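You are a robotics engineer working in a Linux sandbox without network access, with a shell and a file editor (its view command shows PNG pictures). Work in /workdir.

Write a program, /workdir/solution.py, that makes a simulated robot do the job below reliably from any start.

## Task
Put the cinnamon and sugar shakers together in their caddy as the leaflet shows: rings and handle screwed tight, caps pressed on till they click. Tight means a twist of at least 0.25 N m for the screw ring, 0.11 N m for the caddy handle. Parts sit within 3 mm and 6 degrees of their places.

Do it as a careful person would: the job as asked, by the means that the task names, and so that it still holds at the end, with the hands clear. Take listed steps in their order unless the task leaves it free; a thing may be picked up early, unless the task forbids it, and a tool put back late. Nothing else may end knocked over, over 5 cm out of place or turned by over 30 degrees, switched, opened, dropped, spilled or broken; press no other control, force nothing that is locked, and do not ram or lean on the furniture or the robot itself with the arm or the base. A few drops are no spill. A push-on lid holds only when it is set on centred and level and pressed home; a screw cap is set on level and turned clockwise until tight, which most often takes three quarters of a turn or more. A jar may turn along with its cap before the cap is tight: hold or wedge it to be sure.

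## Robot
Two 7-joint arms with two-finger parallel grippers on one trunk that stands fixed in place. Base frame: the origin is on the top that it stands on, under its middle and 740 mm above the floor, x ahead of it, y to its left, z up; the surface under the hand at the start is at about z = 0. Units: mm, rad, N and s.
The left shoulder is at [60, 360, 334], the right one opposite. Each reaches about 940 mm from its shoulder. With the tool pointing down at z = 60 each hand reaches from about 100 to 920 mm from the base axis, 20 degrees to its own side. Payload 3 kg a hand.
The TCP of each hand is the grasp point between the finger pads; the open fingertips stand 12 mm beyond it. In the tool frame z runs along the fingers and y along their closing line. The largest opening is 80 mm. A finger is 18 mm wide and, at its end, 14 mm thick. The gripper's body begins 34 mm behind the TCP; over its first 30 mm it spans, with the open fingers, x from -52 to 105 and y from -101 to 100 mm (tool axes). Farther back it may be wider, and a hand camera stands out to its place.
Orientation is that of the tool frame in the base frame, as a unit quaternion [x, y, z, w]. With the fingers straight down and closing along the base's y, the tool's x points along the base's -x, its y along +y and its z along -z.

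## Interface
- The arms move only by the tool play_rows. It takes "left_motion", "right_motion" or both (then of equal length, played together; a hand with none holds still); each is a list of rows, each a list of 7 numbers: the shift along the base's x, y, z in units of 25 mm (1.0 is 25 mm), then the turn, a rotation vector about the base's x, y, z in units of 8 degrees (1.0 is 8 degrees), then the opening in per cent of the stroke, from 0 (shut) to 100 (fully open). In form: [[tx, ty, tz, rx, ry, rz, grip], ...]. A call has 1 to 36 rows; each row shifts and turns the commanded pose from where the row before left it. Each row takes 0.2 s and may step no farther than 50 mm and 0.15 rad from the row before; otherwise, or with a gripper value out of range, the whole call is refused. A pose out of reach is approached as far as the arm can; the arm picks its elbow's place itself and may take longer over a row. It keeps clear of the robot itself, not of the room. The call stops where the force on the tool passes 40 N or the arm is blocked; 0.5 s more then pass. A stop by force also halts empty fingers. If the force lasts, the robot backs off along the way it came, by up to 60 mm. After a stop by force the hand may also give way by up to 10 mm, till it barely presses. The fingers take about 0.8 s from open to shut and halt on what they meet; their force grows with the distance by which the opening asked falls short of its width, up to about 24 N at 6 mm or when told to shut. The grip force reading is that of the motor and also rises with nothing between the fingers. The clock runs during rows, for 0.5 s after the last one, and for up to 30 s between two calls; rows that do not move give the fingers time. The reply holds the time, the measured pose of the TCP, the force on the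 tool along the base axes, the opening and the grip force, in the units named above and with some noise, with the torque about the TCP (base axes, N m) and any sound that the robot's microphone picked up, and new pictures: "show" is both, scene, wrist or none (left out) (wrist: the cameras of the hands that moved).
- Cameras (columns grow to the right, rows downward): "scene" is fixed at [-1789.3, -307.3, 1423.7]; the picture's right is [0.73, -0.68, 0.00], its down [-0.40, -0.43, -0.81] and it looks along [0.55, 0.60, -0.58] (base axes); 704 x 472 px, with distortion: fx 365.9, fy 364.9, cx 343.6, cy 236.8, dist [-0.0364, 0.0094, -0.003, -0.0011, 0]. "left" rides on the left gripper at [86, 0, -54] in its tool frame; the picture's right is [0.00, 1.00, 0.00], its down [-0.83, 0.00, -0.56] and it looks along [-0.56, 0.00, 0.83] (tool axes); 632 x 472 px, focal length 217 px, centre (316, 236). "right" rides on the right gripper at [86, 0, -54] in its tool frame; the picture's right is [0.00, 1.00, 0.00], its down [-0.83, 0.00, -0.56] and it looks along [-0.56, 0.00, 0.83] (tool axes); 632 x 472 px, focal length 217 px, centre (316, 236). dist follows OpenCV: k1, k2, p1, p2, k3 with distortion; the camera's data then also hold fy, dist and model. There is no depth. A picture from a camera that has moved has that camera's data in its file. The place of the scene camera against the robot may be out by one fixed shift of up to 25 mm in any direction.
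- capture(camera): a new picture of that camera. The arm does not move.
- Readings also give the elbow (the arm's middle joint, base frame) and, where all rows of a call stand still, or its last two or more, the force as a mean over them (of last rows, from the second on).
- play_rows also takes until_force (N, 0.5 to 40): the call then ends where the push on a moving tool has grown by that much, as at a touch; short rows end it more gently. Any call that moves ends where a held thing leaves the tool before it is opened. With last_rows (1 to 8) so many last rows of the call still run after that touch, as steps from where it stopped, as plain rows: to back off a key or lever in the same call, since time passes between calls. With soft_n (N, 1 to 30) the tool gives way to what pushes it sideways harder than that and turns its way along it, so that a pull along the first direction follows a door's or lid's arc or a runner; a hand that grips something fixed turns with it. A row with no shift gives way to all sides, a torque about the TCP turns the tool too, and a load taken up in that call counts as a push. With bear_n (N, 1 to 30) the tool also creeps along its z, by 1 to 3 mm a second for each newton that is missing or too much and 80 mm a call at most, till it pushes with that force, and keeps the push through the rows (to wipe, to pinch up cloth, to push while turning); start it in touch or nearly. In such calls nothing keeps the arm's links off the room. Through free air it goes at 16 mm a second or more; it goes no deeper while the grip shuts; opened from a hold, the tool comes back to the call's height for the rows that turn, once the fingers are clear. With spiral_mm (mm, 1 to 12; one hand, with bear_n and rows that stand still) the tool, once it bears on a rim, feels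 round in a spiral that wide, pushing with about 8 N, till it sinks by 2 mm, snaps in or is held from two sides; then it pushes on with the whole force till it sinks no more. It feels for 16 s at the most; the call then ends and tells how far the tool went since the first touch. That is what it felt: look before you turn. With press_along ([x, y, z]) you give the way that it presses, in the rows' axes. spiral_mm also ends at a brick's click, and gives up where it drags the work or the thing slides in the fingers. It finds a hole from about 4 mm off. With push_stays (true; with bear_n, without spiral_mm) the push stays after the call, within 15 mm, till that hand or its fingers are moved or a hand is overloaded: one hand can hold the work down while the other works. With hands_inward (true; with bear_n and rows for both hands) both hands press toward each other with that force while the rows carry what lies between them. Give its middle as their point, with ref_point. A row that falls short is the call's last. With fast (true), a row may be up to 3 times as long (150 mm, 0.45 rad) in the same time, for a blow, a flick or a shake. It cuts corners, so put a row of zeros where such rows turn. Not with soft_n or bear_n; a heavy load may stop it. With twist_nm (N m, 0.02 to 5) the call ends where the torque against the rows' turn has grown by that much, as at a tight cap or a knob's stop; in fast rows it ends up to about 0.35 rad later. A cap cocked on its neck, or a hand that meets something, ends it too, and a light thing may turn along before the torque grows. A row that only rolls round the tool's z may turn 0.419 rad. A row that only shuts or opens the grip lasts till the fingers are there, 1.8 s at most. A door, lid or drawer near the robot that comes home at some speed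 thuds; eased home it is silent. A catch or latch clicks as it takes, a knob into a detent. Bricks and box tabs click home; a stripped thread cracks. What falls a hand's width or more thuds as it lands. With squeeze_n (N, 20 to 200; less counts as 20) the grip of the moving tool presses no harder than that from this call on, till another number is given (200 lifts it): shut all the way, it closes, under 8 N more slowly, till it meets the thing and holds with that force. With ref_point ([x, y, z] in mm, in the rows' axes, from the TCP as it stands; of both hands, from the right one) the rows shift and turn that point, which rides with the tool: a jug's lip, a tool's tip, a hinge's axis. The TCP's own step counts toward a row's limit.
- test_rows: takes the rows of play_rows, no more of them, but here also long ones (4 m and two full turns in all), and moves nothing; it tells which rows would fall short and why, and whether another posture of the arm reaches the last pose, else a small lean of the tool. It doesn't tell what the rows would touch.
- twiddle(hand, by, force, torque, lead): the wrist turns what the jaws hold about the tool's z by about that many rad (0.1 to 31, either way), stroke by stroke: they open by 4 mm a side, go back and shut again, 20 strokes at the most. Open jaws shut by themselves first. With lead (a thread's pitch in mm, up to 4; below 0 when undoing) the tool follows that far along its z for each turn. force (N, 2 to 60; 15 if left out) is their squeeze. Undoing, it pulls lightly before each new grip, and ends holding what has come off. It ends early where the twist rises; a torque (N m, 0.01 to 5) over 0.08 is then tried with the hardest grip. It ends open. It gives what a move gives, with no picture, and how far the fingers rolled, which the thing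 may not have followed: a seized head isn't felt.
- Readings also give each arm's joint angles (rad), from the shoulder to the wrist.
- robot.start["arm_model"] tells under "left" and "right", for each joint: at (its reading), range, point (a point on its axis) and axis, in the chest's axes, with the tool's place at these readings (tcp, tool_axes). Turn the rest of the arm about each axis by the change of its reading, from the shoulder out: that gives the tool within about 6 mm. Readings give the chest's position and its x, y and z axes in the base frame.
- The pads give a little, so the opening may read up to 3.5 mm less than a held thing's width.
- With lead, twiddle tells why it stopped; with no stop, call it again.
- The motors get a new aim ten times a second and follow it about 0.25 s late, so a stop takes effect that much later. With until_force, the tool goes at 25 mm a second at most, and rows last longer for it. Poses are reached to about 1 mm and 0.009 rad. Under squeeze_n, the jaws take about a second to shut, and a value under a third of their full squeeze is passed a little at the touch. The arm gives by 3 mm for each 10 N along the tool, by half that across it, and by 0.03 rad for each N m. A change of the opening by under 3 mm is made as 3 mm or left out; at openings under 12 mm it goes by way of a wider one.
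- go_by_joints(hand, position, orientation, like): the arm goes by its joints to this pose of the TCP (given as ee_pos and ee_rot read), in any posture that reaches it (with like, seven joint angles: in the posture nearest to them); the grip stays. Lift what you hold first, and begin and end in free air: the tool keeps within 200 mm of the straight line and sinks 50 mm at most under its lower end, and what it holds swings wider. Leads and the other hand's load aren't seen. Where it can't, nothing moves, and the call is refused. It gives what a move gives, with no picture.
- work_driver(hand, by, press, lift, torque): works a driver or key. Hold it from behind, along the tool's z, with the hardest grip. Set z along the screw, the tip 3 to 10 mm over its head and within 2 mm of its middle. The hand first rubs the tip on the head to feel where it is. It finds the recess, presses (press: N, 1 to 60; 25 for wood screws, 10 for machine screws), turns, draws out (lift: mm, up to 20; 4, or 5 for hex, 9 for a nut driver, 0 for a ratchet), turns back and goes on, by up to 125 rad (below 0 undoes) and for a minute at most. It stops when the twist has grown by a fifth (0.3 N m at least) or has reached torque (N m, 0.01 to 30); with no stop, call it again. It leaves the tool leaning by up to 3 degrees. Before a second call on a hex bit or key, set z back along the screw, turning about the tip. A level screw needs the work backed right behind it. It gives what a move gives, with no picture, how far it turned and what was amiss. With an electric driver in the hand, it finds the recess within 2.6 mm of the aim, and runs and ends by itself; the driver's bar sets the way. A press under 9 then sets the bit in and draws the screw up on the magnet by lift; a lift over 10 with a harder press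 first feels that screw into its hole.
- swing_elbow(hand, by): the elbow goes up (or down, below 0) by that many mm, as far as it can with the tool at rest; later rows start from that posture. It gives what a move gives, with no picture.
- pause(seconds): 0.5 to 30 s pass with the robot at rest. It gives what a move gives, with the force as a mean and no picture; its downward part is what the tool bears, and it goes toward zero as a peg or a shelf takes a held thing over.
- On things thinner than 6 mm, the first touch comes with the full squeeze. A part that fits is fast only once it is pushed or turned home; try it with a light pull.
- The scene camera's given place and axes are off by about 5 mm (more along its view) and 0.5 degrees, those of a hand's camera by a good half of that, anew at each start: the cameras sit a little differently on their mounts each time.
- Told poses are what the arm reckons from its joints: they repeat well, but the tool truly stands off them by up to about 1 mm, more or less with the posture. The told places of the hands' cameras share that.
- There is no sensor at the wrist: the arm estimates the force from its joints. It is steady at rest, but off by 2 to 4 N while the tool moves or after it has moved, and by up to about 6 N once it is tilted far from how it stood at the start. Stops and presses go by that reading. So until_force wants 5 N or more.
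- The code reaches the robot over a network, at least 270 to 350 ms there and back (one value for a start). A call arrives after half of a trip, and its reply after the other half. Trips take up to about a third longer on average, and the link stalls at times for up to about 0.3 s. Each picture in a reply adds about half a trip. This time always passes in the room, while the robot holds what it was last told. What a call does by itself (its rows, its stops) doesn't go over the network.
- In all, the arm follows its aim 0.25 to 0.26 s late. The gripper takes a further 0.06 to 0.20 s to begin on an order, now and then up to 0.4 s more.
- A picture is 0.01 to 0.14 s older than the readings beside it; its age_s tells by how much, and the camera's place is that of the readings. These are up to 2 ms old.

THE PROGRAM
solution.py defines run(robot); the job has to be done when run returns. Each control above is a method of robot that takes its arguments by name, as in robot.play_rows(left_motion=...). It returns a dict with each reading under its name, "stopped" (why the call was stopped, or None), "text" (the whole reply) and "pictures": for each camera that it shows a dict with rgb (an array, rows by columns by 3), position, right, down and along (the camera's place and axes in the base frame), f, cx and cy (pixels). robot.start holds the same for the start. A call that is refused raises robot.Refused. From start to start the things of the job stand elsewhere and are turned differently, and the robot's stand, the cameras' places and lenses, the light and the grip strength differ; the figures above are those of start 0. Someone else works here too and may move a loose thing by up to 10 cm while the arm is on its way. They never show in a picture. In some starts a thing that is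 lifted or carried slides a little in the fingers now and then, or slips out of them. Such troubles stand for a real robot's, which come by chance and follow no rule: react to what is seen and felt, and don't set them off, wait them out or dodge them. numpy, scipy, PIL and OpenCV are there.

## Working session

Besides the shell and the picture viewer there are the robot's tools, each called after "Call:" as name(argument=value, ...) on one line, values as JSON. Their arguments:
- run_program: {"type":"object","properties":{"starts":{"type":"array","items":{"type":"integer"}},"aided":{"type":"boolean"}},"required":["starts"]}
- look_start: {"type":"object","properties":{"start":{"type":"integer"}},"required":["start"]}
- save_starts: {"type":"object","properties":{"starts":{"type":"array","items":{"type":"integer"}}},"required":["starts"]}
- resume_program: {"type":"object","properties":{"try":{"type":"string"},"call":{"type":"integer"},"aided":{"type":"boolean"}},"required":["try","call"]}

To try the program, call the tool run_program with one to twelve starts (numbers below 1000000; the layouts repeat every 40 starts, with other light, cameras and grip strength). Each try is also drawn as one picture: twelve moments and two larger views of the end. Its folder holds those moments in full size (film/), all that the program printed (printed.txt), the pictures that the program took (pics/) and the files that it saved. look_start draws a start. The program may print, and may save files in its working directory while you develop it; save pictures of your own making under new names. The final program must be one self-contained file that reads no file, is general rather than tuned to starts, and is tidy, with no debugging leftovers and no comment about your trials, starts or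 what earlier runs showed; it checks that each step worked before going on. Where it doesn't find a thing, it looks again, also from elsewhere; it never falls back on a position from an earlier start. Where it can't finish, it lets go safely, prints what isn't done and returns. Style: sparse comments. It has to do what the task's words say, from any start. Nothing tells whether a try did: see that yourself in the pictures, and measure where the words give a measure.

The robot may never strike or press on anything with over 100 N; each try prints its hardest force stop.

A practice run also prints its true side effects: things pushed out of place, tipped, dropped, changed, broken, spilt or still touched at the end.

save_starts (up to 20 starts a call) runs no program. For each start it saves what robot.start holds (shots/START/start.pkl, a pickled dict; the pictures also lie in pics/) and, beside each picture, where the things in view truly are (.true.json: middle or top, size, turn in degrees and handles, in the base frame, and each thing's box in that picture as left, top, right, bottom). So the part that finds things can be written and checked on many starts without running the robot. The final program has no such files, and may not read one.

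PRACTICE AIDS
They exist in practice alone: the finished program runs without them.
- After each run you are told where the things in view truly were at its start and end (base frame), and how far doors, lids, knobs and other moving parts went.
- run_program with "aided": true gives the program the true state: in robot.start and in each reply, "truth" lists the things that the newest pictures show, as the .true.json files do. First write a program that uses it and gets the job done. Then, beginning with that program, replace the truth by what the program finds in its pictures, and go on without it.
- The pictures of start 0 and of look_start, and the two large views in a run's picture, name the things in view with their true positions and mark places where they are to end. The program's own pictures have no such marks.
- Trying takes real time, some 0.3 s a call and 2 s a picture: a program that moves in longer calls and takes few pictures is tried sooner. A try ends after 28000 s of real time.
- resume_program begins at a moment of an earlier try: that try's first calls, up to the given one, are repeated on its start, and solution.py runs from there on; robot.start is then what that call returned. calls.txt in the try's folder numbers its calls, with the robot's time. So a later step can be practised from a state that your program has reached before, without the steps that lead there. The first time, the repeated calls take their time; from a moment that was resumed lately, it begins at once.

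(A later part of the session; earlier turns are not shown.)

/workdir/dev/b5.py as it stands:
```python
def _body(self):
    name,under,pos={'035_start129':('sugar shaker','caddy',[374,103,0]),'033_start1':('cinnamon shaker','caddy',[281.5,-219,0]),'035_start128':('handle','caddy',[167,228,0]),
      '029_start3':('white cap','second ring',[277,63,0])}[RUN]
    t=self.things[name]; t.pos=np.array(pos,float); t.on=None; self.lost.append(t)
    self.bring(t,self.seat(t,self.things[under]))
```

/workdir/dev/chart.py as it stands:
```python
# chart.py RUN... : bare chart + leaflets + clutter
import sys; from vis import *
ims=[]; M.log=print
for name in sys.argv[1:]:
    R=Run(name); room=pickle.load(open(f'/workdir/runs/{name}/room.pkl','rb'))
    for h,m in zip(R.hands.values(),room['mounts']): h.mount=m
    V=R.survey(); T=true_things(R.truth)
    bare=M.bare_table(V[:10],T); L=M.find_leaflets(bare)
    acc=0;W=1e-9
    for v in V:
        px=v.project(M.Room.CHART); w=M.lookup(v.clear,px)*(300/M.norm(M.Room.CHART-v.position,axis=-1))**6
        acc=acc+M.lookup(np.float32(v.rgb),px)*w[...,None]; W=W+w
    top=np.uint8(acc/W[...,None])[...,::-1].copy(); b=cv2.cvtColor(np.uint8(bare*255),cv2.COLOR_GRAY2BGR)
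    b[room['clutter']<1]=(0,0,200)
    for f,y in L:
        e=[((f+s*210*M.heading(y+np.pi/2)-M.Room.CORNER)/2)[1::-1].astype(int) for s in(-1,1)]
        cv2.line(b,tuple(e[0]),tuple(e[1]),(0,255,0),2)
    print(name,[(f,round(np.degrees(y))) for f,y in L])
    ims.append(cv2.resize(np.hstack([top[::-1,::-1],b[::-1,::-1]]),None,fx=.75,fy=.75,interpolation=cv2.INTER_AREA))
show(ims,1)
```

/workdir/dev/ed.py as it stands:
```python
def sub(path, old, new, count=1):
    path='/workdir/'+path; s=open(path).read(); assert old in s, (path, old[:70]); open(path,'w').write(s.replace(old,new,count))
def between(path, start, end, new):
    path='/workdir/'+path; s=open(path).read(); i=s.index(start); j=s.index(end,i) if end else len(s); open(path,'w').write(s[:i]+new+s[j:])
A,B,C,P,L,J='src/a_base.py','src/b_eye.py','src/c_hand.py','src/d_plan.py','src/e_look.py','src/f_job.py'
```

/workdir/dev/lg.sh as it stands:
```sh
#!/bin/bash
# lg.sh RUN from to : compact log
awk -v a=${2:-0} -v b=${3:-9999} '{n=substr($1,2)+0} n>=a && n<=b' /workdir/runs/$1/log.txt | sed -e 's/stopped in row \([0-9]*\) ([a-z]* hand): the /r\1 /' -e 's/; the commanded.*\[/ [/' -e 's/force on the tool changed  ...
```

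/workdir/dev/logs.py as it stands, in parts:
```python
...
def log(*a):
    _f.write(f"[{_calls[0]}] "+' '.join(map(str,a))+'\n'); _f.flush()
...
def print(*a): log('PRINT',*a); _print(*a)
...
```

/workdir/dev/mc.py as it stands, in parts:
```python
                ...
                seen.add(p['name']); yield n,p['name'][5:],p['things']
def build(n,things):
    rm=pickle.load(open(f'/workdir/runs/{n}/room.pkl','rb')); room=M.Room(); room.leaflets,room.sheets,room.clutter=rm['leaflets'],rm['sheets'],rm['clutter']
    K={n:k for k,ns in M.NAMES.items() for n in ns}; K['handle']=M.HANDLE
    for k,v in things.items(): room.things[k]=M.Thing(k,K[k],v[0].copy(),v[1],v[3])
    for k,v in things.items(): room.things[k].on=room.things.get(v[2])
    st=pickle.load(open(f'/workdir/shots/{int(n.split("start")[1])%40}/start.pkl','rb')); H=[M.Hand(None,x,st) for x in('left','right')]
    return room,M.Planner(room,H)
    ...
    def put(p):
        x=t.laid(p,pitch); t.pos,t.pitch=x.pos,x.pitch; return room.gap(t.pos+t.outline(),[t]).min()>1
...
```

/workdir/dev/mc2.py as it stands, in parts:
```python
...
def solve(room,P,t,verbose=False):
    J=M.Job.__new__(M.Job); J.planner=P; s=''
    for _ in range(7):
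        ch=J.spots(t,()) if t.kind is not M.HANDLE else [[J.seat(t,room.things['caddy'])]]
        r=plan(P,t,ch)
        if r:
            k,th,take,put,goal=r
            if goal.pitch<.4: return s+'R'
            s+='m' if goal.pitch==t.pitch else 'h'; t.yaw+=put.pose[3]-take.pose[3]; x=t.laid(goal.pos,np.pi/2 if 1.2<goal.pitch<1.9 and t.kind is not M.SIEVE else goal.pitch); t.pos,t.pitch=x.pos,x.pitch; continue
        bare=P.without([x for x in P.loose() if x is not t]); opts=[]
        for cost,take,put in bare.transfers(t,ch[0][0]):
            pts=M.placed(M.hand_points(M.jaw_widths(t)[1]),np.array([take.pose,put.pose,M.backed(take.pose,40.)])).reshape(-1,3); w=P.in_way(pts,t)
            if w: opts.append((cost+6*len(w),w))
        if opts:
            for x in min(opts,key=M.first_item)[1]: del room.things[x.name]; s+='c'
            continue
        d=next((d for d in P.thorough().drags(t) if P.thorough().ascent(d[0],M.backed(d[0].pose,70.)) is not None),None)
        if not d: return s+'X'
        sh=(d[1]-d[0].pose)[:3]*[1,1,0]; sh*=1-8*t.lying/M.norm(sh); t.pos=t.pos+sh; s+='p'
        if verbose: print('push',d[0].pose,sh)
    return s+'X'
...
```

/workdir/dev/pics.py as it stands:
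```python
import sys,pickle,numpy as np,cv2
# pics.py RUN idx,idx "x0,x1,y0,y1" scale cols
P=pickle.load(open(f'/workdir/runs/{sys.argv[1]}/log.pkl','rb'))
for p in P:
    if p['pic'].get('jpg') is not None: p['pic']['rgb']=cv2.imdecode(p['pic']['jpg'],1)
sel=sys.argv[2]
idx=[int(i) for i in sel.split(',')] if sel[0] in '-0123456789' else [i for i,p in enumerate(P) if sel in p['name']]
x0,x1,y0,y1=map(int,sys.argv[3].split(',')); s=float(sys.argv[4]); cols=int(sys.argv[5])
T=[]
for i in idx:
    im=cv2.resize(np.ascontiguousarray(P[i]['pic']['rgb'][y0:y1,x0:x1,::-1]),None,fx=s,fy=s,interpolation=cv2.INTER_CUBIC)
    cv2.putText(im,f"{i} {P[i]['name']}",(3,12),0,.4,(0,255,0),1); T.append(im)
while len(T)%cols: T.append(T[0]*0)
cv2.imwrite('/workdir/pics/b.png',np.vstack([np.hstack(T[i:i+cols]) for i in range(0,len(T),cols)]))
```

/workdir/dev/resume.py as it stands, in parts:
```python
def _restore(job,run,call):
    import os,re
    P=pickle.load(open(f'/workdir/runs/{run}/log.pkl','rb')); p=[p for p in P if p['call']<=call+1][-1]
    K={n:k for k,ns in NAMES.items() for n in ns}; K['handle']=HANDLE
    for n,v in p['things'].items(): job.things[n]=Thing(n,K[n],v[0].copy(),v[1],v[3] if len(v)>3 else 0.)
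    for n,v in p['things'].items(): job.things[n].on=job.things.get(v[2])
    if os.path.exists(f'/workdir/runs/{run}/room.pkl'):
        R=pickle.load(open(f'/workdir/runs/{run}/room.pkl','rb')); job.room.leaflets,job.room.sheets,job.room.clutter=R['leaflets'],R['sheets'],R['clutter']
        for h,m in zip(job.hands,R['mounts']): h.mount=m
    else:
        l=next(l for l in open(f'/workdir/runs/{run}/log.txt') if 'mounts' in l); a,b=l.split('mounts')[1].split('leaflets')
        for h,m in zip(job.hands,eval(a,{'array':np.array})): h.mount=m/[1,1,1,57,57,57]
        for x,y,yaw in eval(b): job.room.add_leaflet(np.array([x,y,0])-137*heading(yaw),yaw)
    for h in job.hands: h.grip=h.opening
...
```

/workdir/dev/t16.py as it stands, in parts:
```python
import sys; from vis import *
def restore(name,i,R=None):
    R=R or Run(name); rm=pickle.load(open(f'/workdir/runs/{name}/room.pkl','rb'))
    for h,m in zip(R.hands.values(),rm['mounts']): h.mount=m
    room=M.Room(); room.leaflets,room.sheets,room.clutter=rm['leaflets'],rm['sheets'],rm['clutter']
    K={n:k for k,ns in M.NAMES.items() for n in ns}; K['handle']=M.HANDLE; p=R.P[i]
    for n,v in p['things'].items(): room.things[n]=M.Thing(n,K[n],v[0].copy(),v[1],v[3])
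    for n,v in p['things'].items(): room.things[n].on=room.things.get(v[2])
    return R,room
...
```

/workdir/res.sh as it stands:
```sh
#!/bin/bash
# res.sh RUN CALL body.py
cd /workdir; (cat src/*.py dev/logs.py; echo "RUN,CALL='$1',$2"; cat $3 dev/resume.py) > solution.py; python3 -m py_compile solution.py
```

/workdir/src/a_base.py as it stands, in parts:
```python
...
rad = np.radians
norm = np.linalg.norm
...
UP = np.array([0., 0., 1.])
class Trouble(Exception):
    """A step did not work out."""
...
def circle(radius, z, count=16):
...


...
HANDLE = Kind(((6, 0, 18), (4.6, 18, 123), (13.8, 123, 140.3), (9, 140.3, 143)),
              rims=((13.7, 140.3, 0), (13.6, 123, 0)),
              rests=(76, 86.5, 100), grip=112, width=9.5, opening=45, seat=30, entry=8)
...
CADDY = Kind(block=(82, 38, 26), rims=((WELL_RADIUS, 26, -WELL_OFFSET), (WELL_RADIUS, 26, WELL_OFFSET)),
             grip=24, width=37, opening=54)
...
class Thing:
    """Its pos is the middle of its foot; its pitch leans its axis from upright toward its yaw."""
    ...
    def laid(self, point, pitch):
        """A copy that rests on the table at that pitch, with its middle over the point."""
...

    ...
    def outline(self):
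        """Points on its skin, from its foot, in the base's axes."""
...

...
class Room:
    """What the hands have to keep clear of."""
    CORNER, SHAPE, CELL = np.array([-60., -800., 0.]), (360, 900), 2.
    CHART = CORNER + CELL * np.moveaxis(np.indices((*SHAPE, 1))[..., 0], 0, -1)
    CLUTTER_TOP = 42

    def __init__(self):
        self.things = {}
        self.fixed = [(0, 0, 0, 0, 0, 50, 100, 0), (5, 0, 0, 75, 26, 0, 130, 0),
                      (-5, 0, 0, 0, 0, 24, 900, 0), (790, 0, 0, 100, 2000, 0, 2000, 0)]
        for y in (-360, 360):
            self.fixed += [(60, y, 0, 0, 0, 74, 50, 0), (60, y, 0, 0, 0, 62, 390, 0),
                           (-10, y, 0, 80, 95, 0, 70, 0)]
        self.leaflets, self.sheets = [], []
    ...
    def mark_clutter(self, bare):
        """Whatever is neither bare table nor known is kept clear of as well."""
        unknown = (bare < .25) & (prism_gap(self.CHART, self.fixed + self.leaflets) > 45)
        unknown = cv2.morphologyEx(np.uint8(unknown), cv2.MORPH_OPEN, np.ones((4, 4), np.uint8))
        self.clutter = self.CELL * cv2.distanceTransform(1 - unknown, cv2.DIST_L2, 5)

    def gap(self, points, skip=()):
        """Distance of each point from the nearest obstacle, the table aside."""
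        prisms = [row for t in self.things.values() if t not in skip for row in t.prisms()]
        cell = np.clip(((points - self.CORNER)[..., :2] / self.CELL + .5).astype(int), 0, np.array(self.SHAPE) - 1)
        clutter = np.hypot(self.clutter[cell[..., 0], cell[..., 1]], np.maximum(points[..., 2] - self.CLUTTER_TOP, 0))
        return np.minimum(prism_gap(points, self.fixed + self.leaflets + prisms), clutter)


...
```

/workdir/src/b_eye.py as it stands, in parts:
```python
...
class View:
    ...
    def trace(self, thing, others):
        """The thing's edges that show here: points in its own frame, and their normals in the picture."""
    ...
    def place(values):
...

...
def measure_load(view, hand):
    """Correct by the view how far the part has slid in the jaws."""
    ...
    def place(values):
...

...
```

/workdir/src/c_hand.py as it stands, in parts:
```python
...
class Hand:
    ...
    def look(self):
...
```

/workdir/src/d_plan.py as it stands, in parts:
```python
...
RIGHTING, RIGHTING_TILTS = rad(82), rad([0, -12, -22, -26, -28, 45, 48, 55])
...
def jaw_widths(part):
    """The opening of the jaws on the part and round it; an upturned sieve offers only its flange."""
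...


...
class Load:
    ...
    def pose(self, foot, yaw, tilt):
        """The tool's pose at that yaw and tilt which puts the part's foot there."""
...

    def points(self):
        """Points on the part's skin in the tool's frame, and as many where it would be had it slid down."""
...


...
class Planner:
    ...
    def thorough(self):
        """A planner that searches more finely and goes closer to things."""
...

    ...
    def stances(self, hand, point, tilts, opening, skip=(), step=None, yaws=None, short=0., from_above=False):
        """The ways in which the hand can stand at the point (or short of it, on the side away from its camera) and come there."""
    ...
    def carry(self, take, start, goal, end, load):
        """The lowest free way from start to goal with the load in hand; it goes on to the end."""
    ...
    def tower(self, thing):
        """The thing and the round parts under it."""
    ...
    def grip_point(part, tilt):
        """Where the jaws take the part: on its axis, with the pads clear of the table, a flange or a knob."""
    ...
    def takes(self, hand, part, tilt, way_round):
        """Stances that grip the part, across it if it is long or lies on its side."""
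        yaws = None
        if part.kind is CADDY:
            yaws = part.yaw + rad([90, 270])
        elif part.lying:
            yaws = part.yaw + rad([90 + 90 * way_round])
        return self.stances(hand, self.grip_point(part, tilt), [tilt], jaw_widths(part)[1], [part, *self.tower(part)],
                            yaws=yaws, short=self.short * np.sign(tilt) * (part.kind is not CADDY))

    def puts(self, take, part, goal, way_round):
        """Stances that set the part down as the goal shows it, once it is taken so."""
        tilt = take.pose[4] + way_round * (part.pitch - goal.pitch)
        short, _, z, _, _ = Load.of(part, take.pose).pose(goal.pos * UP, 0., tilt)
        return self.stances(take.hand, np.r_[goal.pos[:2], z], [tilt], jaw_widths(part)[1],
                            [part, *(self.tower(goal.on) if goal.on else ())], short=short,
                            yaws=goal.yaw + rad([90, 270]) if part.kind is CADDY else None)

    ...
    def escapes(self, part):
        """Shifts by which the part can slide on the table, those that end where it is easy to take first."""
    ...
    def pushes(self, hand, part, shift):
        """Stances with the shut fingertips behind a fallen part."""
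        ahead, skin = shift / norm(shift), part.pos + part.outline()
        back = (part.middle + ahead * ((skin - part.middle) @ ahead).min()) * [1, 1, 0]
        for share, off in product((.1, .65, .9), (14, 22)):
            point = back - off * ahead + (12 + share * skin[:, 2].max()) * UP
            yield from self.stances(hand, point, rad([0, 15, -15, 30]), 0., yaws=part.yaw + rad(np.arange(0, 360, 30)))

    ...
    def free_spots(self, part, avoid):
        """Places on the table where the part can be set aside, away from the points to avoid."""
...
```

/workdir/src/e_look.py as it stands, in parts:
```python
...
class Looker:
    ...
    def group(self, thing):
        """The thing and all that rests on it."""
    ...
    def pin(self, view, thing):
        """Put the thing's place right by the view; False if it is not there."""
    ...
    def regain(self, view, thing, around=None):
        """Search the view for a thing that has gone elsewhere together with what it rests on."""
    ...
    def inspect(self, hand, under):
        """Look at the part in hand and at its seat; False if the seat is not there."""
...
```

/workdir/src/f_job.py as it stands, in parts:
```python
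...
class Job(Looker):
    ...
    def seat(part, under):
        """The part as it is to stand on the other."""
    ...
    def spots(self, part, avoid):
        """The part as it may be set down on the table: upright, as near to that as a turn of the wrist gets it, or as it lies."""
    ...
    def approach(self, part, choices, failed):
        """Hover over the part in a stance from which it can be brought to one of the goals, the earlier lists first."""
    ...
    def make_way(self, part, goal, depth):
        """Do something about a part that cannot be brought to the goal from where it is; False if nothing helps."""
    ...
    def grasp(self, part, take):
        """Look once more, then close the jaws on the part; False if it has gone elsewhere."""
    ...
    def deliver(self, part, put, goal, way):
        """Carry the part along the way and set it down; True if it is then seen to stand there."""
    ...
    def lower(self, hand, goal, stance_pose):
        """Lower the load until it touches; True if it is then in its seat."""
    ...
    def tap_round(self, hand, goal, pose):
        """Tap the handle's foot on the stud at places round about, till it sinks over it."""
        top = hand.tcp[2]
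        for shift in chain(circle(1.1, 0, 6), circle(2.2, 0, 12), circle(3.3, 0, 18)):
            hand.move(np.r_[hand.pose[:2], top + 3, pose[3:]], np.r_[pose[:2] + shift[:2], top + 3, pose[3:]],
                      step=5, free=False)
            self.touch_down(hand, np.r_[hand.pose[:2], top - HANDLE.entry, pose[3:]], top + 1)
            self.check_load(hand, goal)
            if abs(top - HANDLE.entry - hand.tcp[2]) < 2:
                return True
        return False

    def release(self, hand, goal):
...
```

Call:
resume_program(try="035_start128", call=430, aided=true)

```text
start 128: the program ran to its end; ended at 1939 s after 251 calls; force stops 0; side effects: none; picture: runs/037_start128/film.png
truly, at the start (base frame, mm): shaker caddy middle [225.0, -120.0, 19.0], turned 173.0 degrees; cinnamon shaker middle [412.0, -135.0, 41.0], turned 136.0 degrees; gold sieve middle [302.0, 163.0, 12.0], turned 42.0 degrees; sugar shaker middle [259.0, 18.0, 41.0], turned 107.0 degrees; silver sieve middle [395.0, -277.0, 12.0], turned -111.0 degrees; screw ring middle [425.0, 14.0, 7.0], turned 107.0 degrees; screw ring middle [184.0, 134.0, 7.0], turned -99.0 degrees; white cap middle [384.0, 120.0, 8.0], turned 135.0 degrees; caddy handle middle [167.0, 228.0, 77.0], turned 76.0 degrees; leaflet middle [597.0, 62.0, 133.0], turned -87.0 degrees; candied cherry middle [373.0, -496.0, 14.0], turned 20.0 degrees; candied orange middle [374.0, -563.0, 12.0], turned -15.0 degrees; fruit dish middle [317.0, -530.0, 6.0], turned -90.0 degrees; candied pumpkin strip middle [319.0, -562.0, 11.0], turned 9.0 degrees; candied orange middle [261.0, -497.0, 12.0], turned 18.0 degrees; candied fig middle [257.0, -561.0, 18.0], turned -15.0 degrees
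truly, at the end (base frame, mm): shaker caddy middle [319.0, -99.0, 19.0], turned -120.0 degrees; cinnamon shaker middle [341.0, -60.0, 49.0], turned -45.0 degrees; sugar shaker middle [296.0, -137.0, 49.0], turned -77.0 degrees; screw ring middle [296.0, -137.0, 86.0], turned 81.0 degrees; brown cap middle [341.0, -61.0, 103.0], turned 6.0 degrees; screw ring middle [341.0, -60.0, 86.0], turned -133.0 degrees; white cap middle [296.0, -138.0, 103.0], turned 107.0 degrees; caddy handle middle [390.0, -123.0, 25.0], turned -101.0 degrees; fruit dish middle [317.0, -1030.0, 6.0], turned -90.0 degrees; candied orange middle [318.0, -1064.0, 12.0], turned 21.0 degrees
Trying again with the handle: the caddy is not where it was
Trying again with the handle: the caddy is not where it was
Trying again with the handle: the caddy is not where it was
Trying again with the handle: the caddy is not where it was
Trying again with the handle: the caddy is not where it was
Trying again with the handle: the caddy is not where it was
Trying again with the handle: the caddy is not where it was
Trying again with the handle: the caddy is not where it was
Trying again with the handle: the caddy is not where it was
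Not finished: the handle could not be brought to its place
```

```bash
cd /workdir && dev/lg.sh $(ls runs | tail -1) 0 200 130 | grep -v "seek\|pinpoint?" | head -50
```

```text
[0] BRING handle handle
[0] OVERLOOK [167. 228. 71.5]
[0] OVERLOOK [297. 228. 71.5]
[0] TAKE_STANCE right:[297. 228. 205.] y83 t0 
[8] FOLLOW handle [297. 228. 71.5] 
[8] TAKE_STANCE right:[271. 174. 19.] y256 t-22 
[13] GRASP handle right:[271. 174. 19.] y256 t-22
[14] FOLLOW handle 
[14] pinpoint handle 0.62 [243.47 68.08 6.27]
[14] OFF handle [263. 139. -10.] err [-19.5 -70.9 16.3] tilt 87 dyaw 0
[14] TAKE_STANCE right:[271. 173. 14.] y75 t0 
[19] GRASP handle right:[271. 173. 14.] y75 t0
[20] FOLLOW handle 
[20] pinpoint handle 0.73 [244.64 69.3 6.27]
[20] OFF handle [263. 139. -10.] err [-18.4 -69.7 16.3] tilt 87 dyaw 0
[23] DELIVER handle right:[ 321. -101. 139.] y135 t-86 handle 
[26] load handle 0.66 [-0.97 -0.04]
[26] pinpoint caddy 0.0 [ 305.18 -114.86 -0. ]
[26] FOLLOW caddy 
[26] pinpoint caddy 0.0 [ 210.18 -209.86 -0. ]
[26] true handle [294. -72. 142.] err [-0.7 -0.5 0.9] tilt 1 dyaw 0
[26] PRINT Trying again with the handle: the caddy is not where it was
[26] RECOVER
[26] PUT_BACK 
[31] play_rows right [271.3, 175.4, 14.0] [0.3, 0.4, 1.1] r10 touch []
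[31] touch [0.11 0.64 0.57]
[34] pinpoint handle 0.26 [265.04 131.68 0. ]
[34] FOLLOW handle 
[34] OFF handle [266. 139. -12.] err [-18.8 -70.6 18.3] tilt 87 dyaw 0
[34] TAKE_STANCE right:[275. 173. 14.] y75 t0 
[39] GRASP handle right:[275. 173. 14.] y75 t0
[40] FOLLOW handle 
[40] pinpoint handle 0.71 [247.37 69.5 6.27]
[40] OFF handle [266. 139. -12.] err [-18.6 -69.5 18.3] tilt 87 dyaw 0
[43] DELIVER handle right:[ 321. -101. 139.] y135 t-86 handle 
[46] load handle 0.68 [-0.55 0.04]
[46] pinpoint caddy 0.0 [ 305.18 -114.86 -0. ]
[46] FOLLOW caddy 
[46] pinpoint caddy 0.0 [ 210.18 -209.86 -0. ]
[46] true handle [293. -73. 142.] err [-0.7 -0.2 0.3] tilt 1 dyaw 0
[46] PRINT Trying again with the handle: the caddy is not where it was
[46] RECOVER
[46] PUT_BACK 
[51] play_rows right [275.3, 175.3, 13.8] [0.1, -0.5, 1.0] r12 touch []
[51] touch [-0.13 0.71 -0.35]
[54] pinpoint handle 0.31 [259.59 129.9 0. ]
[54] FOLLOW handle 
[54] OFF handle [263. 140. -10.] err [-17.5 -69.6 16.3] tilt 87 dyaw 0
[54] TAKE_STANCE right:[271. 176. 16.] y256 t-12 
[59] GRASP handle right:[271. 176. 16.] y256 t-12
```

```bash
cd /workdir/dev && cat > e30.py <<'EOF'
from ed import *
between(L,'    def inspect(self','    def search_views','''    def inspect(self, hand, under):
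        """Look at the part in hand and at its seat; False if the view shows that the seat is not there."""
        view = hand.look()
        measure_load(view, hand)
        hidden = sum(len(view.trace(thing, self.things.values())[0]) for thing in self.group(under)) < 30
        return hidden or self.pin(view, under) or self.regain(view, under)

''')
between(J,'    def spots(self','    def approach','''    def goals(self, part, place, avoid):
        """Lists of ways to set the part down, the best first: in its place, stood up on the table, or as it lies."""
        pitches = sorted({max(0., part.pitch - RIGHTING), part.pitch})
        direct = [[self.seat(part, place.on) if place.on else place]] if place else []
        if place and not part.pitch:
            return direct
        aside = [[Thing(part.name, part.kind, spot + part.laid(spot, pitch).pos * UP, 0., pitch)
                  for spot in self.planner.free_spots(part, avoid)] for pitch in pitches]
        return direct + aside[1:] if part.kind is HANDLE else aside

''')
between(J,'            fallen = part.pitch and','            except Trouble as trouble:\n                print(f"Trying again with','''            choices, upright = self.goals(part, place, avoid), not part.pitch
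            try:
                plan = self.approach(part, choices, failed)
                if not plan:
                    detours += 1
                    if detours > 5 or not choices[0] or not self.make_way(part, choices[0][0], depth + 1):
                        break
                elif self.grasp(part, plan[0]) and self.deliver(part, *plan[1:]) and (upright or part.on):
                    return
''')
between(J,'    def deliver(self','    @staticmethod\n    def touch_down','''    def deliver(self, part, put, goal, way):
        """Carry the part along the way and set it down; True if it is then seen to stand there."""
        hand, under = put.hand, goal.on
        self.carry(hand, goal, np.r_[hand.pose[:2], way[0][2:]], step=10)
        self.carry(hand, goal, *way[1:])
        for _ in range(3):
            if under:
                part.pitch = 0.
                if not self.inspect(hand, under) or norm(self.seat(part, under).pos - goal.pos) > 15:
                    break
                goal = self.seat(part, under)
            if self.lower(hand, goal, put.pose):
                self.release(hand, goal)
                return self.spot(hand, part) and (not under or norm(part.pos - self.seat(part, under).pos) < 4)
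            self.carry(hand, goal, np.r_[hand.pose[:2], max(way[-1][2], hand.pose[2] + 20), hand.pose[3:]], step=12)
            self.carry(hand, goal, np.r_[way[-1][:2], hand.pose[2:]], step=12)
        self.lost.append(under)
        raise Trouble(f"it finds no seat on the {under.name}")

''')
EOF
python3 e30.py && cd .. && sed -i 's/J.spots(t,())/J.goals(t,None,())/' dev/mc.py dev/mc2.py && ./res.sh 035_start128 430 dev/b5.py
```

```text
(no output)
```

Call:
resume_program(try="035_start128", call=430, aided=true)

```text
start 128: the program ran to its end; ended at 1536 s after 283 calls; force stops 0; side effects: none; picture: runs/038_start128/film.png
truly, at the start (base frame, mm): shaker caddy middle [225.0, -120.0, 19.0], turned 173.0 degrees; cinnamon shaker middle [412.0, -135.0, 41.0], turned 136.0 degrees; gold sieve middle [302.0, 163.0, 12.0], turned 42.0 degrees; sugar shaker middle [259.0, 18.0, 41.0], turned 107.0 degrees; silver sieve middle [395.0, -277.0, 12.0], turned -111.0 degrees; screw ring middle [425.0, 14.0, 7.0], turned 107.0 degrees; screw ring middle [184.0, 134.0, 7.0], turned -99.0 degrees; white cap middle [384.0, 120.0, 8.0], turned 135.0 degrees; caddy handle middle [167.0, 228.0, 77.0], turned 76.0 degrees; leaflet middle [597.0, 62.0, 133.0], turned -87.0 degrees; candied cherry middle [373.0, -496.0, 14.0], turned 20.0 degrees; candied orange middle [374.0, -563.0, 12.0], turned -15.0 degrees; fruit dish middle [317.0, -530.0, 6.0], turned -90.0 degrees; candied pumpkin strip middle [319.0, -562.0, 11.0], turned 9.0 degrees; candied orange middle [261.0, -497.0, 12.0], turned 18.0 degrees; candied fig middle [257.0, -561.0, 18.0], turned -15.0 degrees
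truly, at the end (base frame, mm): shaker caddy middle [320.0, -99.0, 19.0], turned -120.0 degrees; cinnamon shaker middle [342.0, -60.0, 49.0], turned -45.0 degrees; sugar shaker middle [297.0, -137.0, 49.0], turned -76.0 degrees; screw ring middle [297.0, -137.0, 86.0], turned 81.0 degrees; brown cap middle [342.0, -60.0, 103.0], turned 6.0 degrees; screw ring middle [342.0, -60.0, 86.0], turned -132.0 degrees; white cap middle [297.0, -138.0, 103.0], turned 108.0 degrees; caddy handle middle [320.0, -99.0, 102.0], turned 99.0 degrees; fruit dish middle [317.0, -1030.0, 6.0], turned -90.0 degrees; candied orange middle [318.0, -1064.0, 12.0], turned 21.0 degrees
Trying again with the handle: it finds no seat on the caddy
The shakers stand assembled in their caddy.
```

```bash
cd /workdir && dev/lg.sh $(ls runs | tail -1) 20 200 130 | grep -v "seek\|pinpoint?" | head -40
```

```text
[20] FOLLOW handle 
[20] pinpoint handle 0.71 [244.42 69.14 6.27]
[20] OFF handle [263. 139. -10.] err [-18.6 -69.9 16.3] tilt 87 dyaw 0
[23] DELIVER handle right:[ 321. -101. 139.] y135 t-86 handle 
[26] load handle 0.41 [0.01 0.49]
[26] true handle [293. -72. 143.] err [-1.5 -0.2 1. ] tilt 1 dyaw 0
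[29] play_rows right [321.3, -100.6, 146.7] [0.2, -2.0, 1.7] r6 touch []
[29] touch [ 0.47 -0.09 8.72]
[30] play_rows right [321.0, -100.9, 146.7] [-0.2, -1.7, 1.5] r3 touch []
[30] touch [ 0.17 -0.39 8.72]
[30] TAP_ROUND handle 
[32] play_rows right [322.2, -99.8, 146.7] [-0.4, -1.2, 1.3] r4 touch []
[32] touch [0.27 0.71 8. ]
[34] play_rows right [320.9, -99.9, 146.6] [0.7, -0.8, 0.1] r4 touch []
[34] touch [-0.48 -0.34 7.9 ]
[36] play_rows right [321.0, -99.8, 146.6] [-0.7, -0.7, 1.7] r5 touch []
[36] touch [ 0.72 -0.24 7.9 ]
[38] play_rows right [319.7, -100.0, 146.9] [0.2, -1.4, 1.4] r4 touch []
[38] touch [-0.03 0.51 8.2 ]
[40] play_rows right [320.2, -101.7, 146.7] [-0.1, -0.7, 0.3] r4 touch []
[40] touch [-0.08 -0.24 8. ]
[42] play_rows right [321.5, -101.7, 146.6] [0.4, -0.7, 0.3] r4 touch []
[42] touch [ 0.12 -0.24 7.9 ]
[44] play_rows right [322.9, -100.5, 146.6] [-0.7, -1.9, 0.8] r5 touch []
[44] touch [-0.13 0.01 7.9 ]
[46] play_rows right [322.9, -99.1, 146.7] [0.4, -1.3, 0.4] r5 touch []
[46] touch [0.17 0.31 8. ]
[48] play_rows right [321.5, -98.9, 146.6] [-0.1, -1.7, 0.5] r5 touch []
[48] touch [-0.43 -0.3 7.9 ]
[50] play_rows right [320.7, -98.2, 146.5] [0.3, -1.0, 0.3] r4 touch []
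[50] touch [-0.13 0.11 7.8 ]
[52] play_rows right [320.0, -99.0, 146.4] [0.3, -1.2, 0.3] r4 touch []
[52] touch [ 0.27 -0.4 7.7 ]
[54] play_rows right [318.8, -98.9, 146.5] [0.9, -1.7, 0.9] r5 touch []
[54] touch [-0.12 0.51 7.8 ]
[56] play_rows right [319.0, -100.3, 146.5] [-0.4, -0.9, 0.6] r4 touch []
[56] touch [0.37 0.21 7.8 ]
[58] play_rows right [318.9, -102.2, 146.6] [-0.3, -1.1, 0.9] r5 touch []
[58] touch [-0.02 -0.59 7.9 ]
[60] play_rows right [318.9, -102.4, 146.7] [-0.2, -1.6, 0.6] r4 touch []
```

```bash
cd /workdir && dev/lg.sh 038_start128 60 300 130 | grep -v "seek\|pinpoint?\|\] touch\|r[0-9]* touch" | head -40;  dev/lg.sh 038_start128 270 300 130 | grep "touch" | tail -4; python3 - <<'EOF'
import pickle
P=pickle.load(open('/workdir/runs/038_start128/log.pkl','rb'))
for p in P:
    if 'inspect' in p['name']: print(p['call'],p['pose'][0],[(t['name'],t['centre'],t['tilt'],t['yaw']) for t in p['truth'] if 'addy' in t['name']])
EOF
```

```text
[105] load handle 0.48 [-1.05 1.03]
[105] true handle [294. -73. 143.] err [-1.6 0.9 1.7] tilt 3 dyaw 0
[109] TAP_ROUND handle 
[184] load handle 0.36 [-0. -2.52]
[184] OFF handle [295. -75. 144.] err [-2.6 2.6 2.6] tilt 6 dyaw 0
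[189] PRINT Trying again with the handle: it finds no seat on the caddy
[189] RECOVER
[189] PUT_BACK 
[198] pinpoint handle 0.29 [266.37 129.48 0. ]
[198] FOLLOW handle 
[198] OFF handle [268. 136. -11.] err [-18.4 -69.8 17.3] tilt 87 dyaw 0
[198] OVERLOOK [320.18 -99.86 13. ]
[198] TAKE_STANCE left:[ 320. -100. 205.] y-75 t0 
[206] FOLLOW caddy [320.18 -99.86 13. ] 
[206] pinpoint caddy 0.72 [320.21 -99.28 -0. ]
[206] TAKE_STANCE right:[276. 171. 14.] y76 t0 
[214] GRASP handle right:[276. 171. 14.] y76 t0
[215] FOLLOW handle 
[215] pinpoint handle 0.68 [249.72 66.69 6.27]
[215] OFF handle [268. 136. -11.] err [-18.3 -69.3 17.3] tilt 87 dyaw 0
[218] DELIVER handle right:[ 321. -100. 139.] y135 t-86 handle 
[221] load handle 0.5 [-0.03 1.05]
[221] true handle [294. -72. 143.] err [-1.4 -0.3 1.7] tilt 1 dyaw 0
[225] TAP_ROUND handle 
[280] pinpoint handle 0.57 [ 319.74 -100.83 30. ]
[280] true handle [320. -99. 30.] err [-0.3 -1.8 0. ] tilt 0 dyaw 0
[280] PRINT The shakers stand assembled in their caddy.
[283] cpu 105.977261598
[275] play_rows right [318.9, -97.4, 146.4] [0.2, -0.8, 1.8] r4 touch []
[275] touch [-0. -0.63 7.6 ]
[277] play_rows right [317.3, -98.0, 139.1] [-1.4, -3.3, 0.2] r9 touch []
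[277] touch [-0.73 -0.49 0.3 ]
26 [292.2 -71.8 252. ] [('shaker caddy', [319.0, -99.0, 19.0], 0, -120.0), ('caddy handle', [293.0, -72.0, 215.0], 1, 71.0)]
105 [292.4 -72.1 251.7] [('shaker caddy', [319.0, -99.0, 19.0], 0, -120.0), ('caddy handle', [294.0, -73.0, 215.0], 3, 72.0)]
184 [292.5 -72.5 253.6] [('shaker caddy', [319.0, -99.0, 19.0], 0, -120.0), ('caddy handle', [295.0, -75.0, 218.0], 6, 73.0)]
221 [292.5 -72.5 252. ] [('shaker caddy', [319.0, -99.0, 19.0], 0, -120.0), ('caddy handle', [294.0, -72.0, 215.0], 1, 98.0)]
```

```bash
cd /workdir && python3 - <<'EOF'
import sys; sys.path.insert(0,'dev')
from ed import *
sub(J,"chain(circle(1.1, 0, 6), circle(2.2, 0, 12), circle(3.3, 0, 18))","np.vstack([circle(1.1 * lap, 0, 6 * lap) for lap in (1, 2, 3, 4)])")
EOF
./res.sh 033_start1 91 dev/b5.py
```

```text
(no output)
```

Call:
resume_program(try="033_start1", call=91, aided=true)

```text
start 1: the program ran to its end; ended at 245 s after 22 calls; force stops 0; side effects: none; picture: runs/039_start1/film.png
truly, at the start (base frame, mm): shaker caddy middle [301.0, 145.0, 19.0], turned 58.0 degrees; cinnamon shaker middle [209.0, -211.0, 41.0], turned -100.0 degrees; gold sieve middle [388.0, 297.0, 12.0], turned 92.0 degrees; sugar shaker middle [468.0, 292.0, 41.0], turned 44.0 degrees; silver sieve middle [138.0, -108.0, 12.0], turned 134.0 degrees; screw ring middle [269.0, -19.0, 7.0], turned -41.0 degrees; screw ring middle [168.0, 195.0, 7.0], turned -46.0 degrees; white cap middle [377.0, 374.0, 8.0], turned -12.0 degrees; caddy handle middle [246.0, 306.0, 77.0], turned 59.0 degrees; leaflet middle [510.0, 24.0, 133.0], turned -85.0 degrees; handle holder middle [246.0, 306.0, 15.0], turned -121.0 degrees
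truly, at the end (base frame, mm): shaker caddy middle [340.0, -140.0, 19.0], turned 80.0 degrees; cinnamon shaker middle [208.0, -310.0, 25.0], turned 74.0 degrees; gold sieve middle [388.0, 297.0, 12.0], turned 92.0 degrees; sugar shaker middle [468.0, 292.0, 41.0], turned 44.0 degrees; silver sieve middle [138.0, -108.0, 12.0], turned 134.0 degrees; screw ring middle [269.0, -19.0, 7.0], turned -41.0 degrees; screw ring middle [168.0, 195.0, 7.0], turned -46.0 degrees; white cap middle [377.0, 374.0, 8.0], turned -12.0 degrees; caddy handle middle [246.0, 306.0, 77.0], turned 59.0 degrees; candied orange middle [319.0, -964.0, 12.0], turned 21.0 degrees; fruit dish middle [317.0, -930.0, 6.0], turned -90.0 degrees; paper crown middle [302.0, -1075.0, 20.0], turned -90.0 degrees
Not finished: the cinnamon shaker could not be brought to its place
```

```bash
cd /workdir && dev/lg.sh $(ls runs | tail -1) 0 200 130 | grep -v "seek\|pinpoint?" | head -60; sed -n '386,392p' runs/029_start3/calls.txt | cut -c1-150; ./res.sh 029_start3 389 dev/b5.py
```

```text
[0] BRING cinnamon shaker cinnamon shaker
[0] OVERLOOK [ 281.5 -219. 41. ]
[0] TAKE_STANCE left:[ 282. -219. 205.] y-84 t0 
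[5] FOLLOW cinnamon shaker [ 281.5 -219. 41. ] 
[5] CLEAR_FOR cinnamon shaker cinnamon shaker 
[5] DRAG_OUT cinnamon shaker
[5] TAKE_STANCE left:[ 296. -339. 57.] y-286 t30 
[10] FOLLOW cinnamon shaker 
[10] pinpoint cinnamon shaker 0.64 [ 196.73 -308.95 25. ]
[10] OFF cinnamon shaker [ 236. -319. -9.] err [-39.3 10. 34. ] tilt 90 dyaw 0
[17] FOLLOW cinnamon shaker 
[17] pinpoint cinnamon shaker 0.65 [ 168.83 -299.47 25. ]
[17] OFF cinnamon shaker [ 208. -310. -9.] err [-39.2 10.5 34. ] tilt 90 dyaw 0
[17] CLEAR_FOR cinnamon shaker cinnamon shaker 
[17] DRAG_OUT cinnamon shaker
[17] PRINT Not finished: the cinnamon shaker could not be brought to its place
[17] RECOVER
[22] cpu 17.659934464
386 780.4 s play_rows
387 782.0 s play_rows
388 785.6 s play_rows
389 787.1 s play_rows
390 788.8 s play_rows
391 790.5 s play_rows
392 792.6 s go_by_joints
```

```bash
cd /workdir/dev && cat > t22.py <<'EOF'
from mc2 import *
n='039_start1'; P_=pickle.load(open(f'/workdir/runs/{n}/log.pkl','rb'))
for i in (1,2):
    room,P=build(n,P_[i]['things']); t=room.things['cinnamon shaker']
    if i==2: t.pos=np.array([168.83,-299.47,25.])
    T=P.thorough(); print(t.middle,np.degrees(t.yaw),room.gap(t.pos+t.outline(),[t]).min(),{k:v.pos.round() for k,v in room.things.items() if M.norm(v.pos-t.pos)<200})
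    for h in P.hands:
        for w in(1,-1): print(h.side,w,[len(T.takes(h,t,x,w)) for x in np.radians([-28,-12,0,15,30,45,60])])
    E=T.escapes(t); print(np.array(E).round())
    for s in E: print([len(list(T.pushes(h,t,s))) for h in P.hands])
    print(solve(room,P,t,True))
EOF
python3 t22.py; python3 chart.py 033_start1 2>&1 | tail -1
```

```text
[ 235.15 -321.25   25.  ] 343.60782502804483 2.0 {'cinnamon shaker': array([ 196., -310.,   25.])}
left 1 [0, 0, 0, 0, 0, 0, 0]
left -1 [0, 0, 0, 0, 0, 0, 0]
right 1 [0, 0, 0, 0, 0, 0, 0]
right -1 [0, 0, 0, 0, 0, 0, 0]
[[ 18.  62.   0.]
 [  8.  29.   0.]
 [-29.   8.   0.]
 [-62.  18.   0.]]
[0, 0]
[0, 0]
[12, 5]
[12, 5]
push [ 295.59 -339.02   57.     -5.      0.52] [-28.78   8.47   0.  ]
pX
[ 208.22 -310.83   25.  ] -16.090393588043415 8.787599563598633 {'cinnamon shaker': array([ 169., -299.,   25.]), 'silver sieve': array([ 139., -109.,    0.])}
left 1 [0, 0, 0, 0, 0, 0, 0]
left -1 [0, 0, 0, 0, 0, 0, 0]
right 1 [0, 0, 0, 0, 0, 0, 0]
right -1 [0, 0, 0, 0, 0, 0, 0]
[[ 18.  62.   0.]
 [  8.  29.   0.]
 [-29.   8.   0.]
 [ 29.  -8.   0.]]
[0, 0]
[0, 0]
[11, 7]
[0, 0]
X
033_start1 [(array([416.,  14.,   0.]), 5), (array([ 530., -682.,    0.]), 0)]
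```

```bash
cd /workdir && python3 dev/pics.py 039_start1 0,2 0,632,0,472 1 2
```

```text
(no output)
```

View /workdir/pics/b.png

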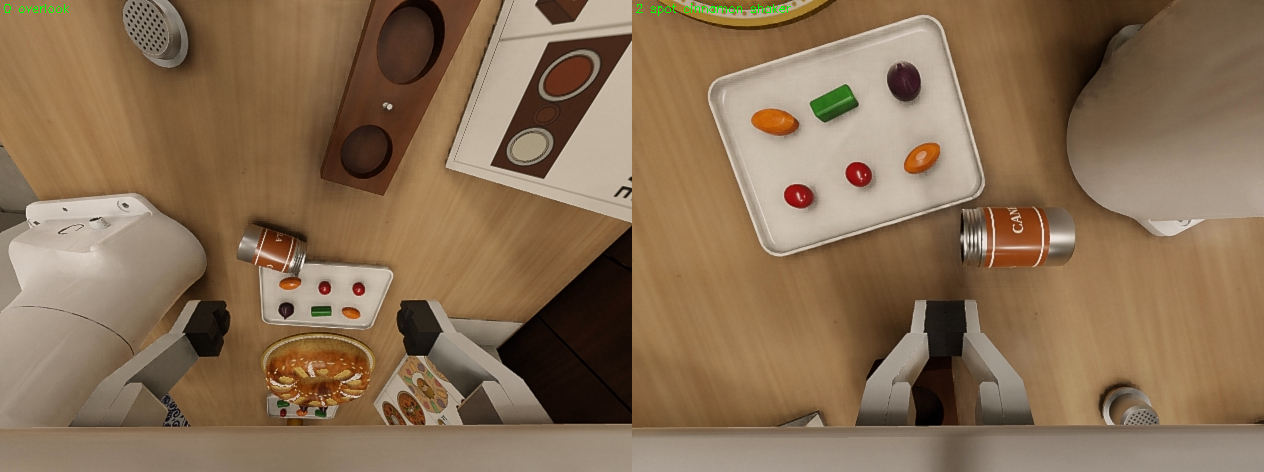

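```bash
cd /workdir/dev && cat > e31.py <<'EOF'
from ed import *
sub(A,'''    CLUTTER_TOP = 42
''','''    CLUTTER_EDGE, CLUTTER_TOP = 14, 42
''')
sub(A,'''        self.clutter = self.CELL * cv2.distanceTransform(1 - unknown, cv2.DIST_L2, 5)''','''        outside, inside = (cv2.distanceTransform(part, cv2.DIST_L2, 5) for part in (1 - unknown, unknown))
        self.clutter = self.CELL * (outside - inside)''')
sub(A,'''        clutter = np.hypot(self.clutter[cell[..., 0], cell[..., 1]], np.maximum(points[..., 2] - self.CLUTTER_TOP, 0))
''','''        beside = self.clutter[cell[..., 0], cell[..., 1]]
        above = points[..., 2] - np.clip(-beside, self.CLUTTER_EDGE, self.CLUTTER_TOP)
        clutter = np.hypot(np.maximum(beside, 0), np.maximum(above, 0))
''')
sub(A,'is kept clear of as well."""','is kept clear of as well, as a heap that is low at its edge."""')
between(P,'        yaws = None\n        if part.kind is CADDY:\n            yaws = part.yaw + rad([90, 270])','    def puts(','''        point, yaws, short = self.grip_point(part, tilt), None, self.short * np.sign(tilt)
        if part.kind is CADDY:
            yaws, short = part.yaw + rad([90, 270]), 0.
        elif part.lying:
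            point, yaws, short = point + self.short * UP, part.yaw + rad([90 + 90 * way_round]), 0.
        return self.stances(hand, point, [tilt], jaw_widths(part)[1], [part, *self.tower(part)], yaws=yaws, short=short)

''')
sub('dev/mc.py',"rm['clutter']\n","signed(rm['clutter'])\n")
sub('dev/mc.py',"def build(","def signed(c): return c if c.min()<0 else c-2*cv2.distanceTransform(np.uint8(c==0),cv2.DIST_L2,5)\ndef build(")
sub('dev/resume.py',"R['sheets'],R['clutter']\n","R['sheets'],R['clutter'] if R['clutter'].min()<0 else R['clutter']-2*cv2.distanceTransform(np.uint8(R['clutter']==0),cv2.DIST_L2,5)\n")
EOF
python3 e31.py; python3 t22.py; export OMP_NUM_THREADS=1 OPENBLAS_NUM_THREADS=1; (python3 mc2.py 0 > mc0.txt 2>&1 &  python3 mc2.py 1 > mc1.txt 2>&1; wait); cat mc0.txt mc1.txt | awk '{print $(NF-1)}' | sort | uniq -c | tr '\n' ' '; grep -h X mc0.txt mc1.txt
```

```text
[ 235.15 -321.25   25.  ] 343.60782502804483 6.0 {'cinnamon shaker': array([ 196., -310.,   25.])}
left 1 [0, 0, 0, 0, 0, 0, 0]
left -1 [0, 0, 0, 0, 0, 0, 0]
right 1 [0, 0, 0, 0, 0, 0, 0]
right -1 [0, 0, 0, 0, 0, 0, 0]
[[ 18.  62.   0.]
 [  8.  29.   0.]
 [-29.   8.   0.]
 [-62.  18.   0.]]
[0, 0]
[0, 0]
[23, 9]
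[23, 9]
push [ 295.59 -339.02   44.5     0.76    0.52] [-28.78   8.47   0.  ]
pR
[ 208.22 -310.83   25.  ] -16.090393588043415 13.18139934539795 {'cinnamon shaker': array([ 169., -299.,   25.]), 'silver sieve': array([ 139., -109.,    0.])}
left 1 [0, 0, 0, 0, 0, 0, 0]
left -1 [0, 0, 0, 0, 0, 0, 0]
right 1 [0, 0, 0, 0, 0, 0, 0]
right -1 [0, 0, 0, 0, 0, 1, 0]
[[ 18.  62.   0.]
 [  8.  29.   0.]
 [-29.   8.   0.]
 [ 29.  -8.   0.]]
[0, 0]
[0, 0]
[12, 9]
[0, 0]
R
      2 R       2 X       4 cR      22 mR       1 mmR       2 mmmR       6 pR       2 pmR       1 pmmR       2 ppR       1 pppX start121 [ 119. -221.   25.] 131 pppX 8
start121 [ 110. -235.   25.] 137 X 2
start124 [ 37. 130.  25.] 149 X 5
```

```bash
cd /workdir/dev && python3 - <<'EOF'
from ed import *
sub(P,"yield from self.stances(hand, point, rad([0, 15, -15, 30]), 0., yaws=part.yaw + rad(np.arange(0, 360, 30)))","yield from self.stances(hand, point, rad([0, 20, -20, 40, 55]), 0., step=rad(20))")
sub(P,"for share, off in product((.1, .65, .9), (14, 22)):","for share, off in product((.1, .45, .7), (14, 22)):")
EOF
python3 t22.py | grep -v "^left\|^right"; export OMP_NUM_THREADS=1 OPENBLAS_NUM_THREADS=1; (python3 mc2.py 0 > mc0.txt 2>&1 &  python3 mc2.py 1 > mc1.txt 2>&1; wait); cat mc0.txt mc1.txt | awk '{print $(NF-1)}' | sort | uniq -c | tr '\n' ' '; grep -h X mc0.txt mc1.txt; cd ..; ./res.sh 029_start3 389 dev/b5.py
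```

```text
[ 235.15 -321.25   25.  ] 343.60782502804483 6.0 {'cinnamon shaker': array([ 196., -310.,   25.])}
[[ 18.  62.   0.]
 [  8.  29.   0.]
 [-29.   8.   0.]
 [-62.  18.   0.]]
[0, 2]
[0, 2]
[18, 23]
[18, 23]
push [ 221.88 -366.34   47.     -0.65    0.96] [18.34 62.36  0.  ]
pR
[ 208.22 -310.83   25.  ] -16.090393588043415 13.18139934539795 {'cinnamon shaker': array([ 169., -299.,   25.]), 'silver sieve': array([ 139., -109.,    0.])}
[[ 18.  62.   0.]
 [  8.  29.   0.]
 [-29.   8.   0.]
 [ 29.  -8.   0.]]
[0, 1]
[0, 1]
[23, 9]
[0, 0]
R
      2 R       2 X       4 cR      22 mR       1 mmR       2 mmmR       6 pR       2 pmR       1 pmmR       1 ppR       1 pppX       1 pppppppX start121 [ 119. -221.   25.] 131 pppppppX 26
start121 [ 110. -235.   25.] 137 pppX 17
start125 [451. 116.  25.] 293 X 1
start124 [ 37. 130.  25.] 149 X 5
```

Call:
resume_program(try="029_start3", call=389, aided=true)

```text
start 3: the program ran to its end; ended at 1333 s after 211 calls; force stops 0; side effects: none; picture: runs/040_start3/film.png
truly, at the start (base frame, mm): shaker caddy middle [323.0, -133.0, 19.0], turned -96.0 degrees; cinnamon shaker middle [241.0, -382.0, 41.0], turned 21.0 degrees; gold sieve middle [314.0, 44.0, 12.0], turned -63.0 degrees; sugar shaker middle [506.0, 127.0, 41.0], turned -11.0 degrees; silver sieve middle [334.0, -378.0, 12.0], turned -164.0 degrees; screw ring middle [216.0, -227.0, 7.0], turned -114.0 degrees; brown cap middle [230.0, -112.0, 8.0], turned 114.0 degrees; screw ring middle [141.0, 18.0, 7.0], turned -88.0 degrees; white cap middle [131.0, 237.0, 8.0], turned -106.0 degrees; caddy handle middle [323.0, 127.0, 77.0], turned 96.0 degrees; leaflet middle [592.0, -202.0, 133.0], turned -83.0 degrees; handle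 holder middle [323.0, 127.0, 15.0], turned -84.0 degrees; candied cherry middle [373.0, -596.0, 14.0], turned 20.0 degrees; candied cherry middle [317.0, -599.0, 14.0], turned -1.0 degrees
truly, at the end (base frame, mm): shaker caddy middle [339.0, -120.0, 19.0], turned -99.0 degrees; cinnamon shaker middle [346.0, -76.0, 49.0], turned 116.0 degrees; sugar shaker middle [332.0, -164.0, 49.0], turned 132.0 degrees; silver sieve middle [332.0, -165.0, 95.0], turned 49.0 degrees; screw ring middle [332.0, -164.0, 86.0], turned -115.0 degrees; brown cap middle [346.0, -76.0, 103.0], turned 128.0 degrees; screw ring middle [346.0, -76.0, 86.0], turned -77.0 degrees; white cap middle [444.0, 82.0, 22.0], turned 140.0 degrees; caddy handle middle [323.0, 127.0, 77.0], turned 96.0 degrees
Not finished: the white cap could not be brought to its place
```

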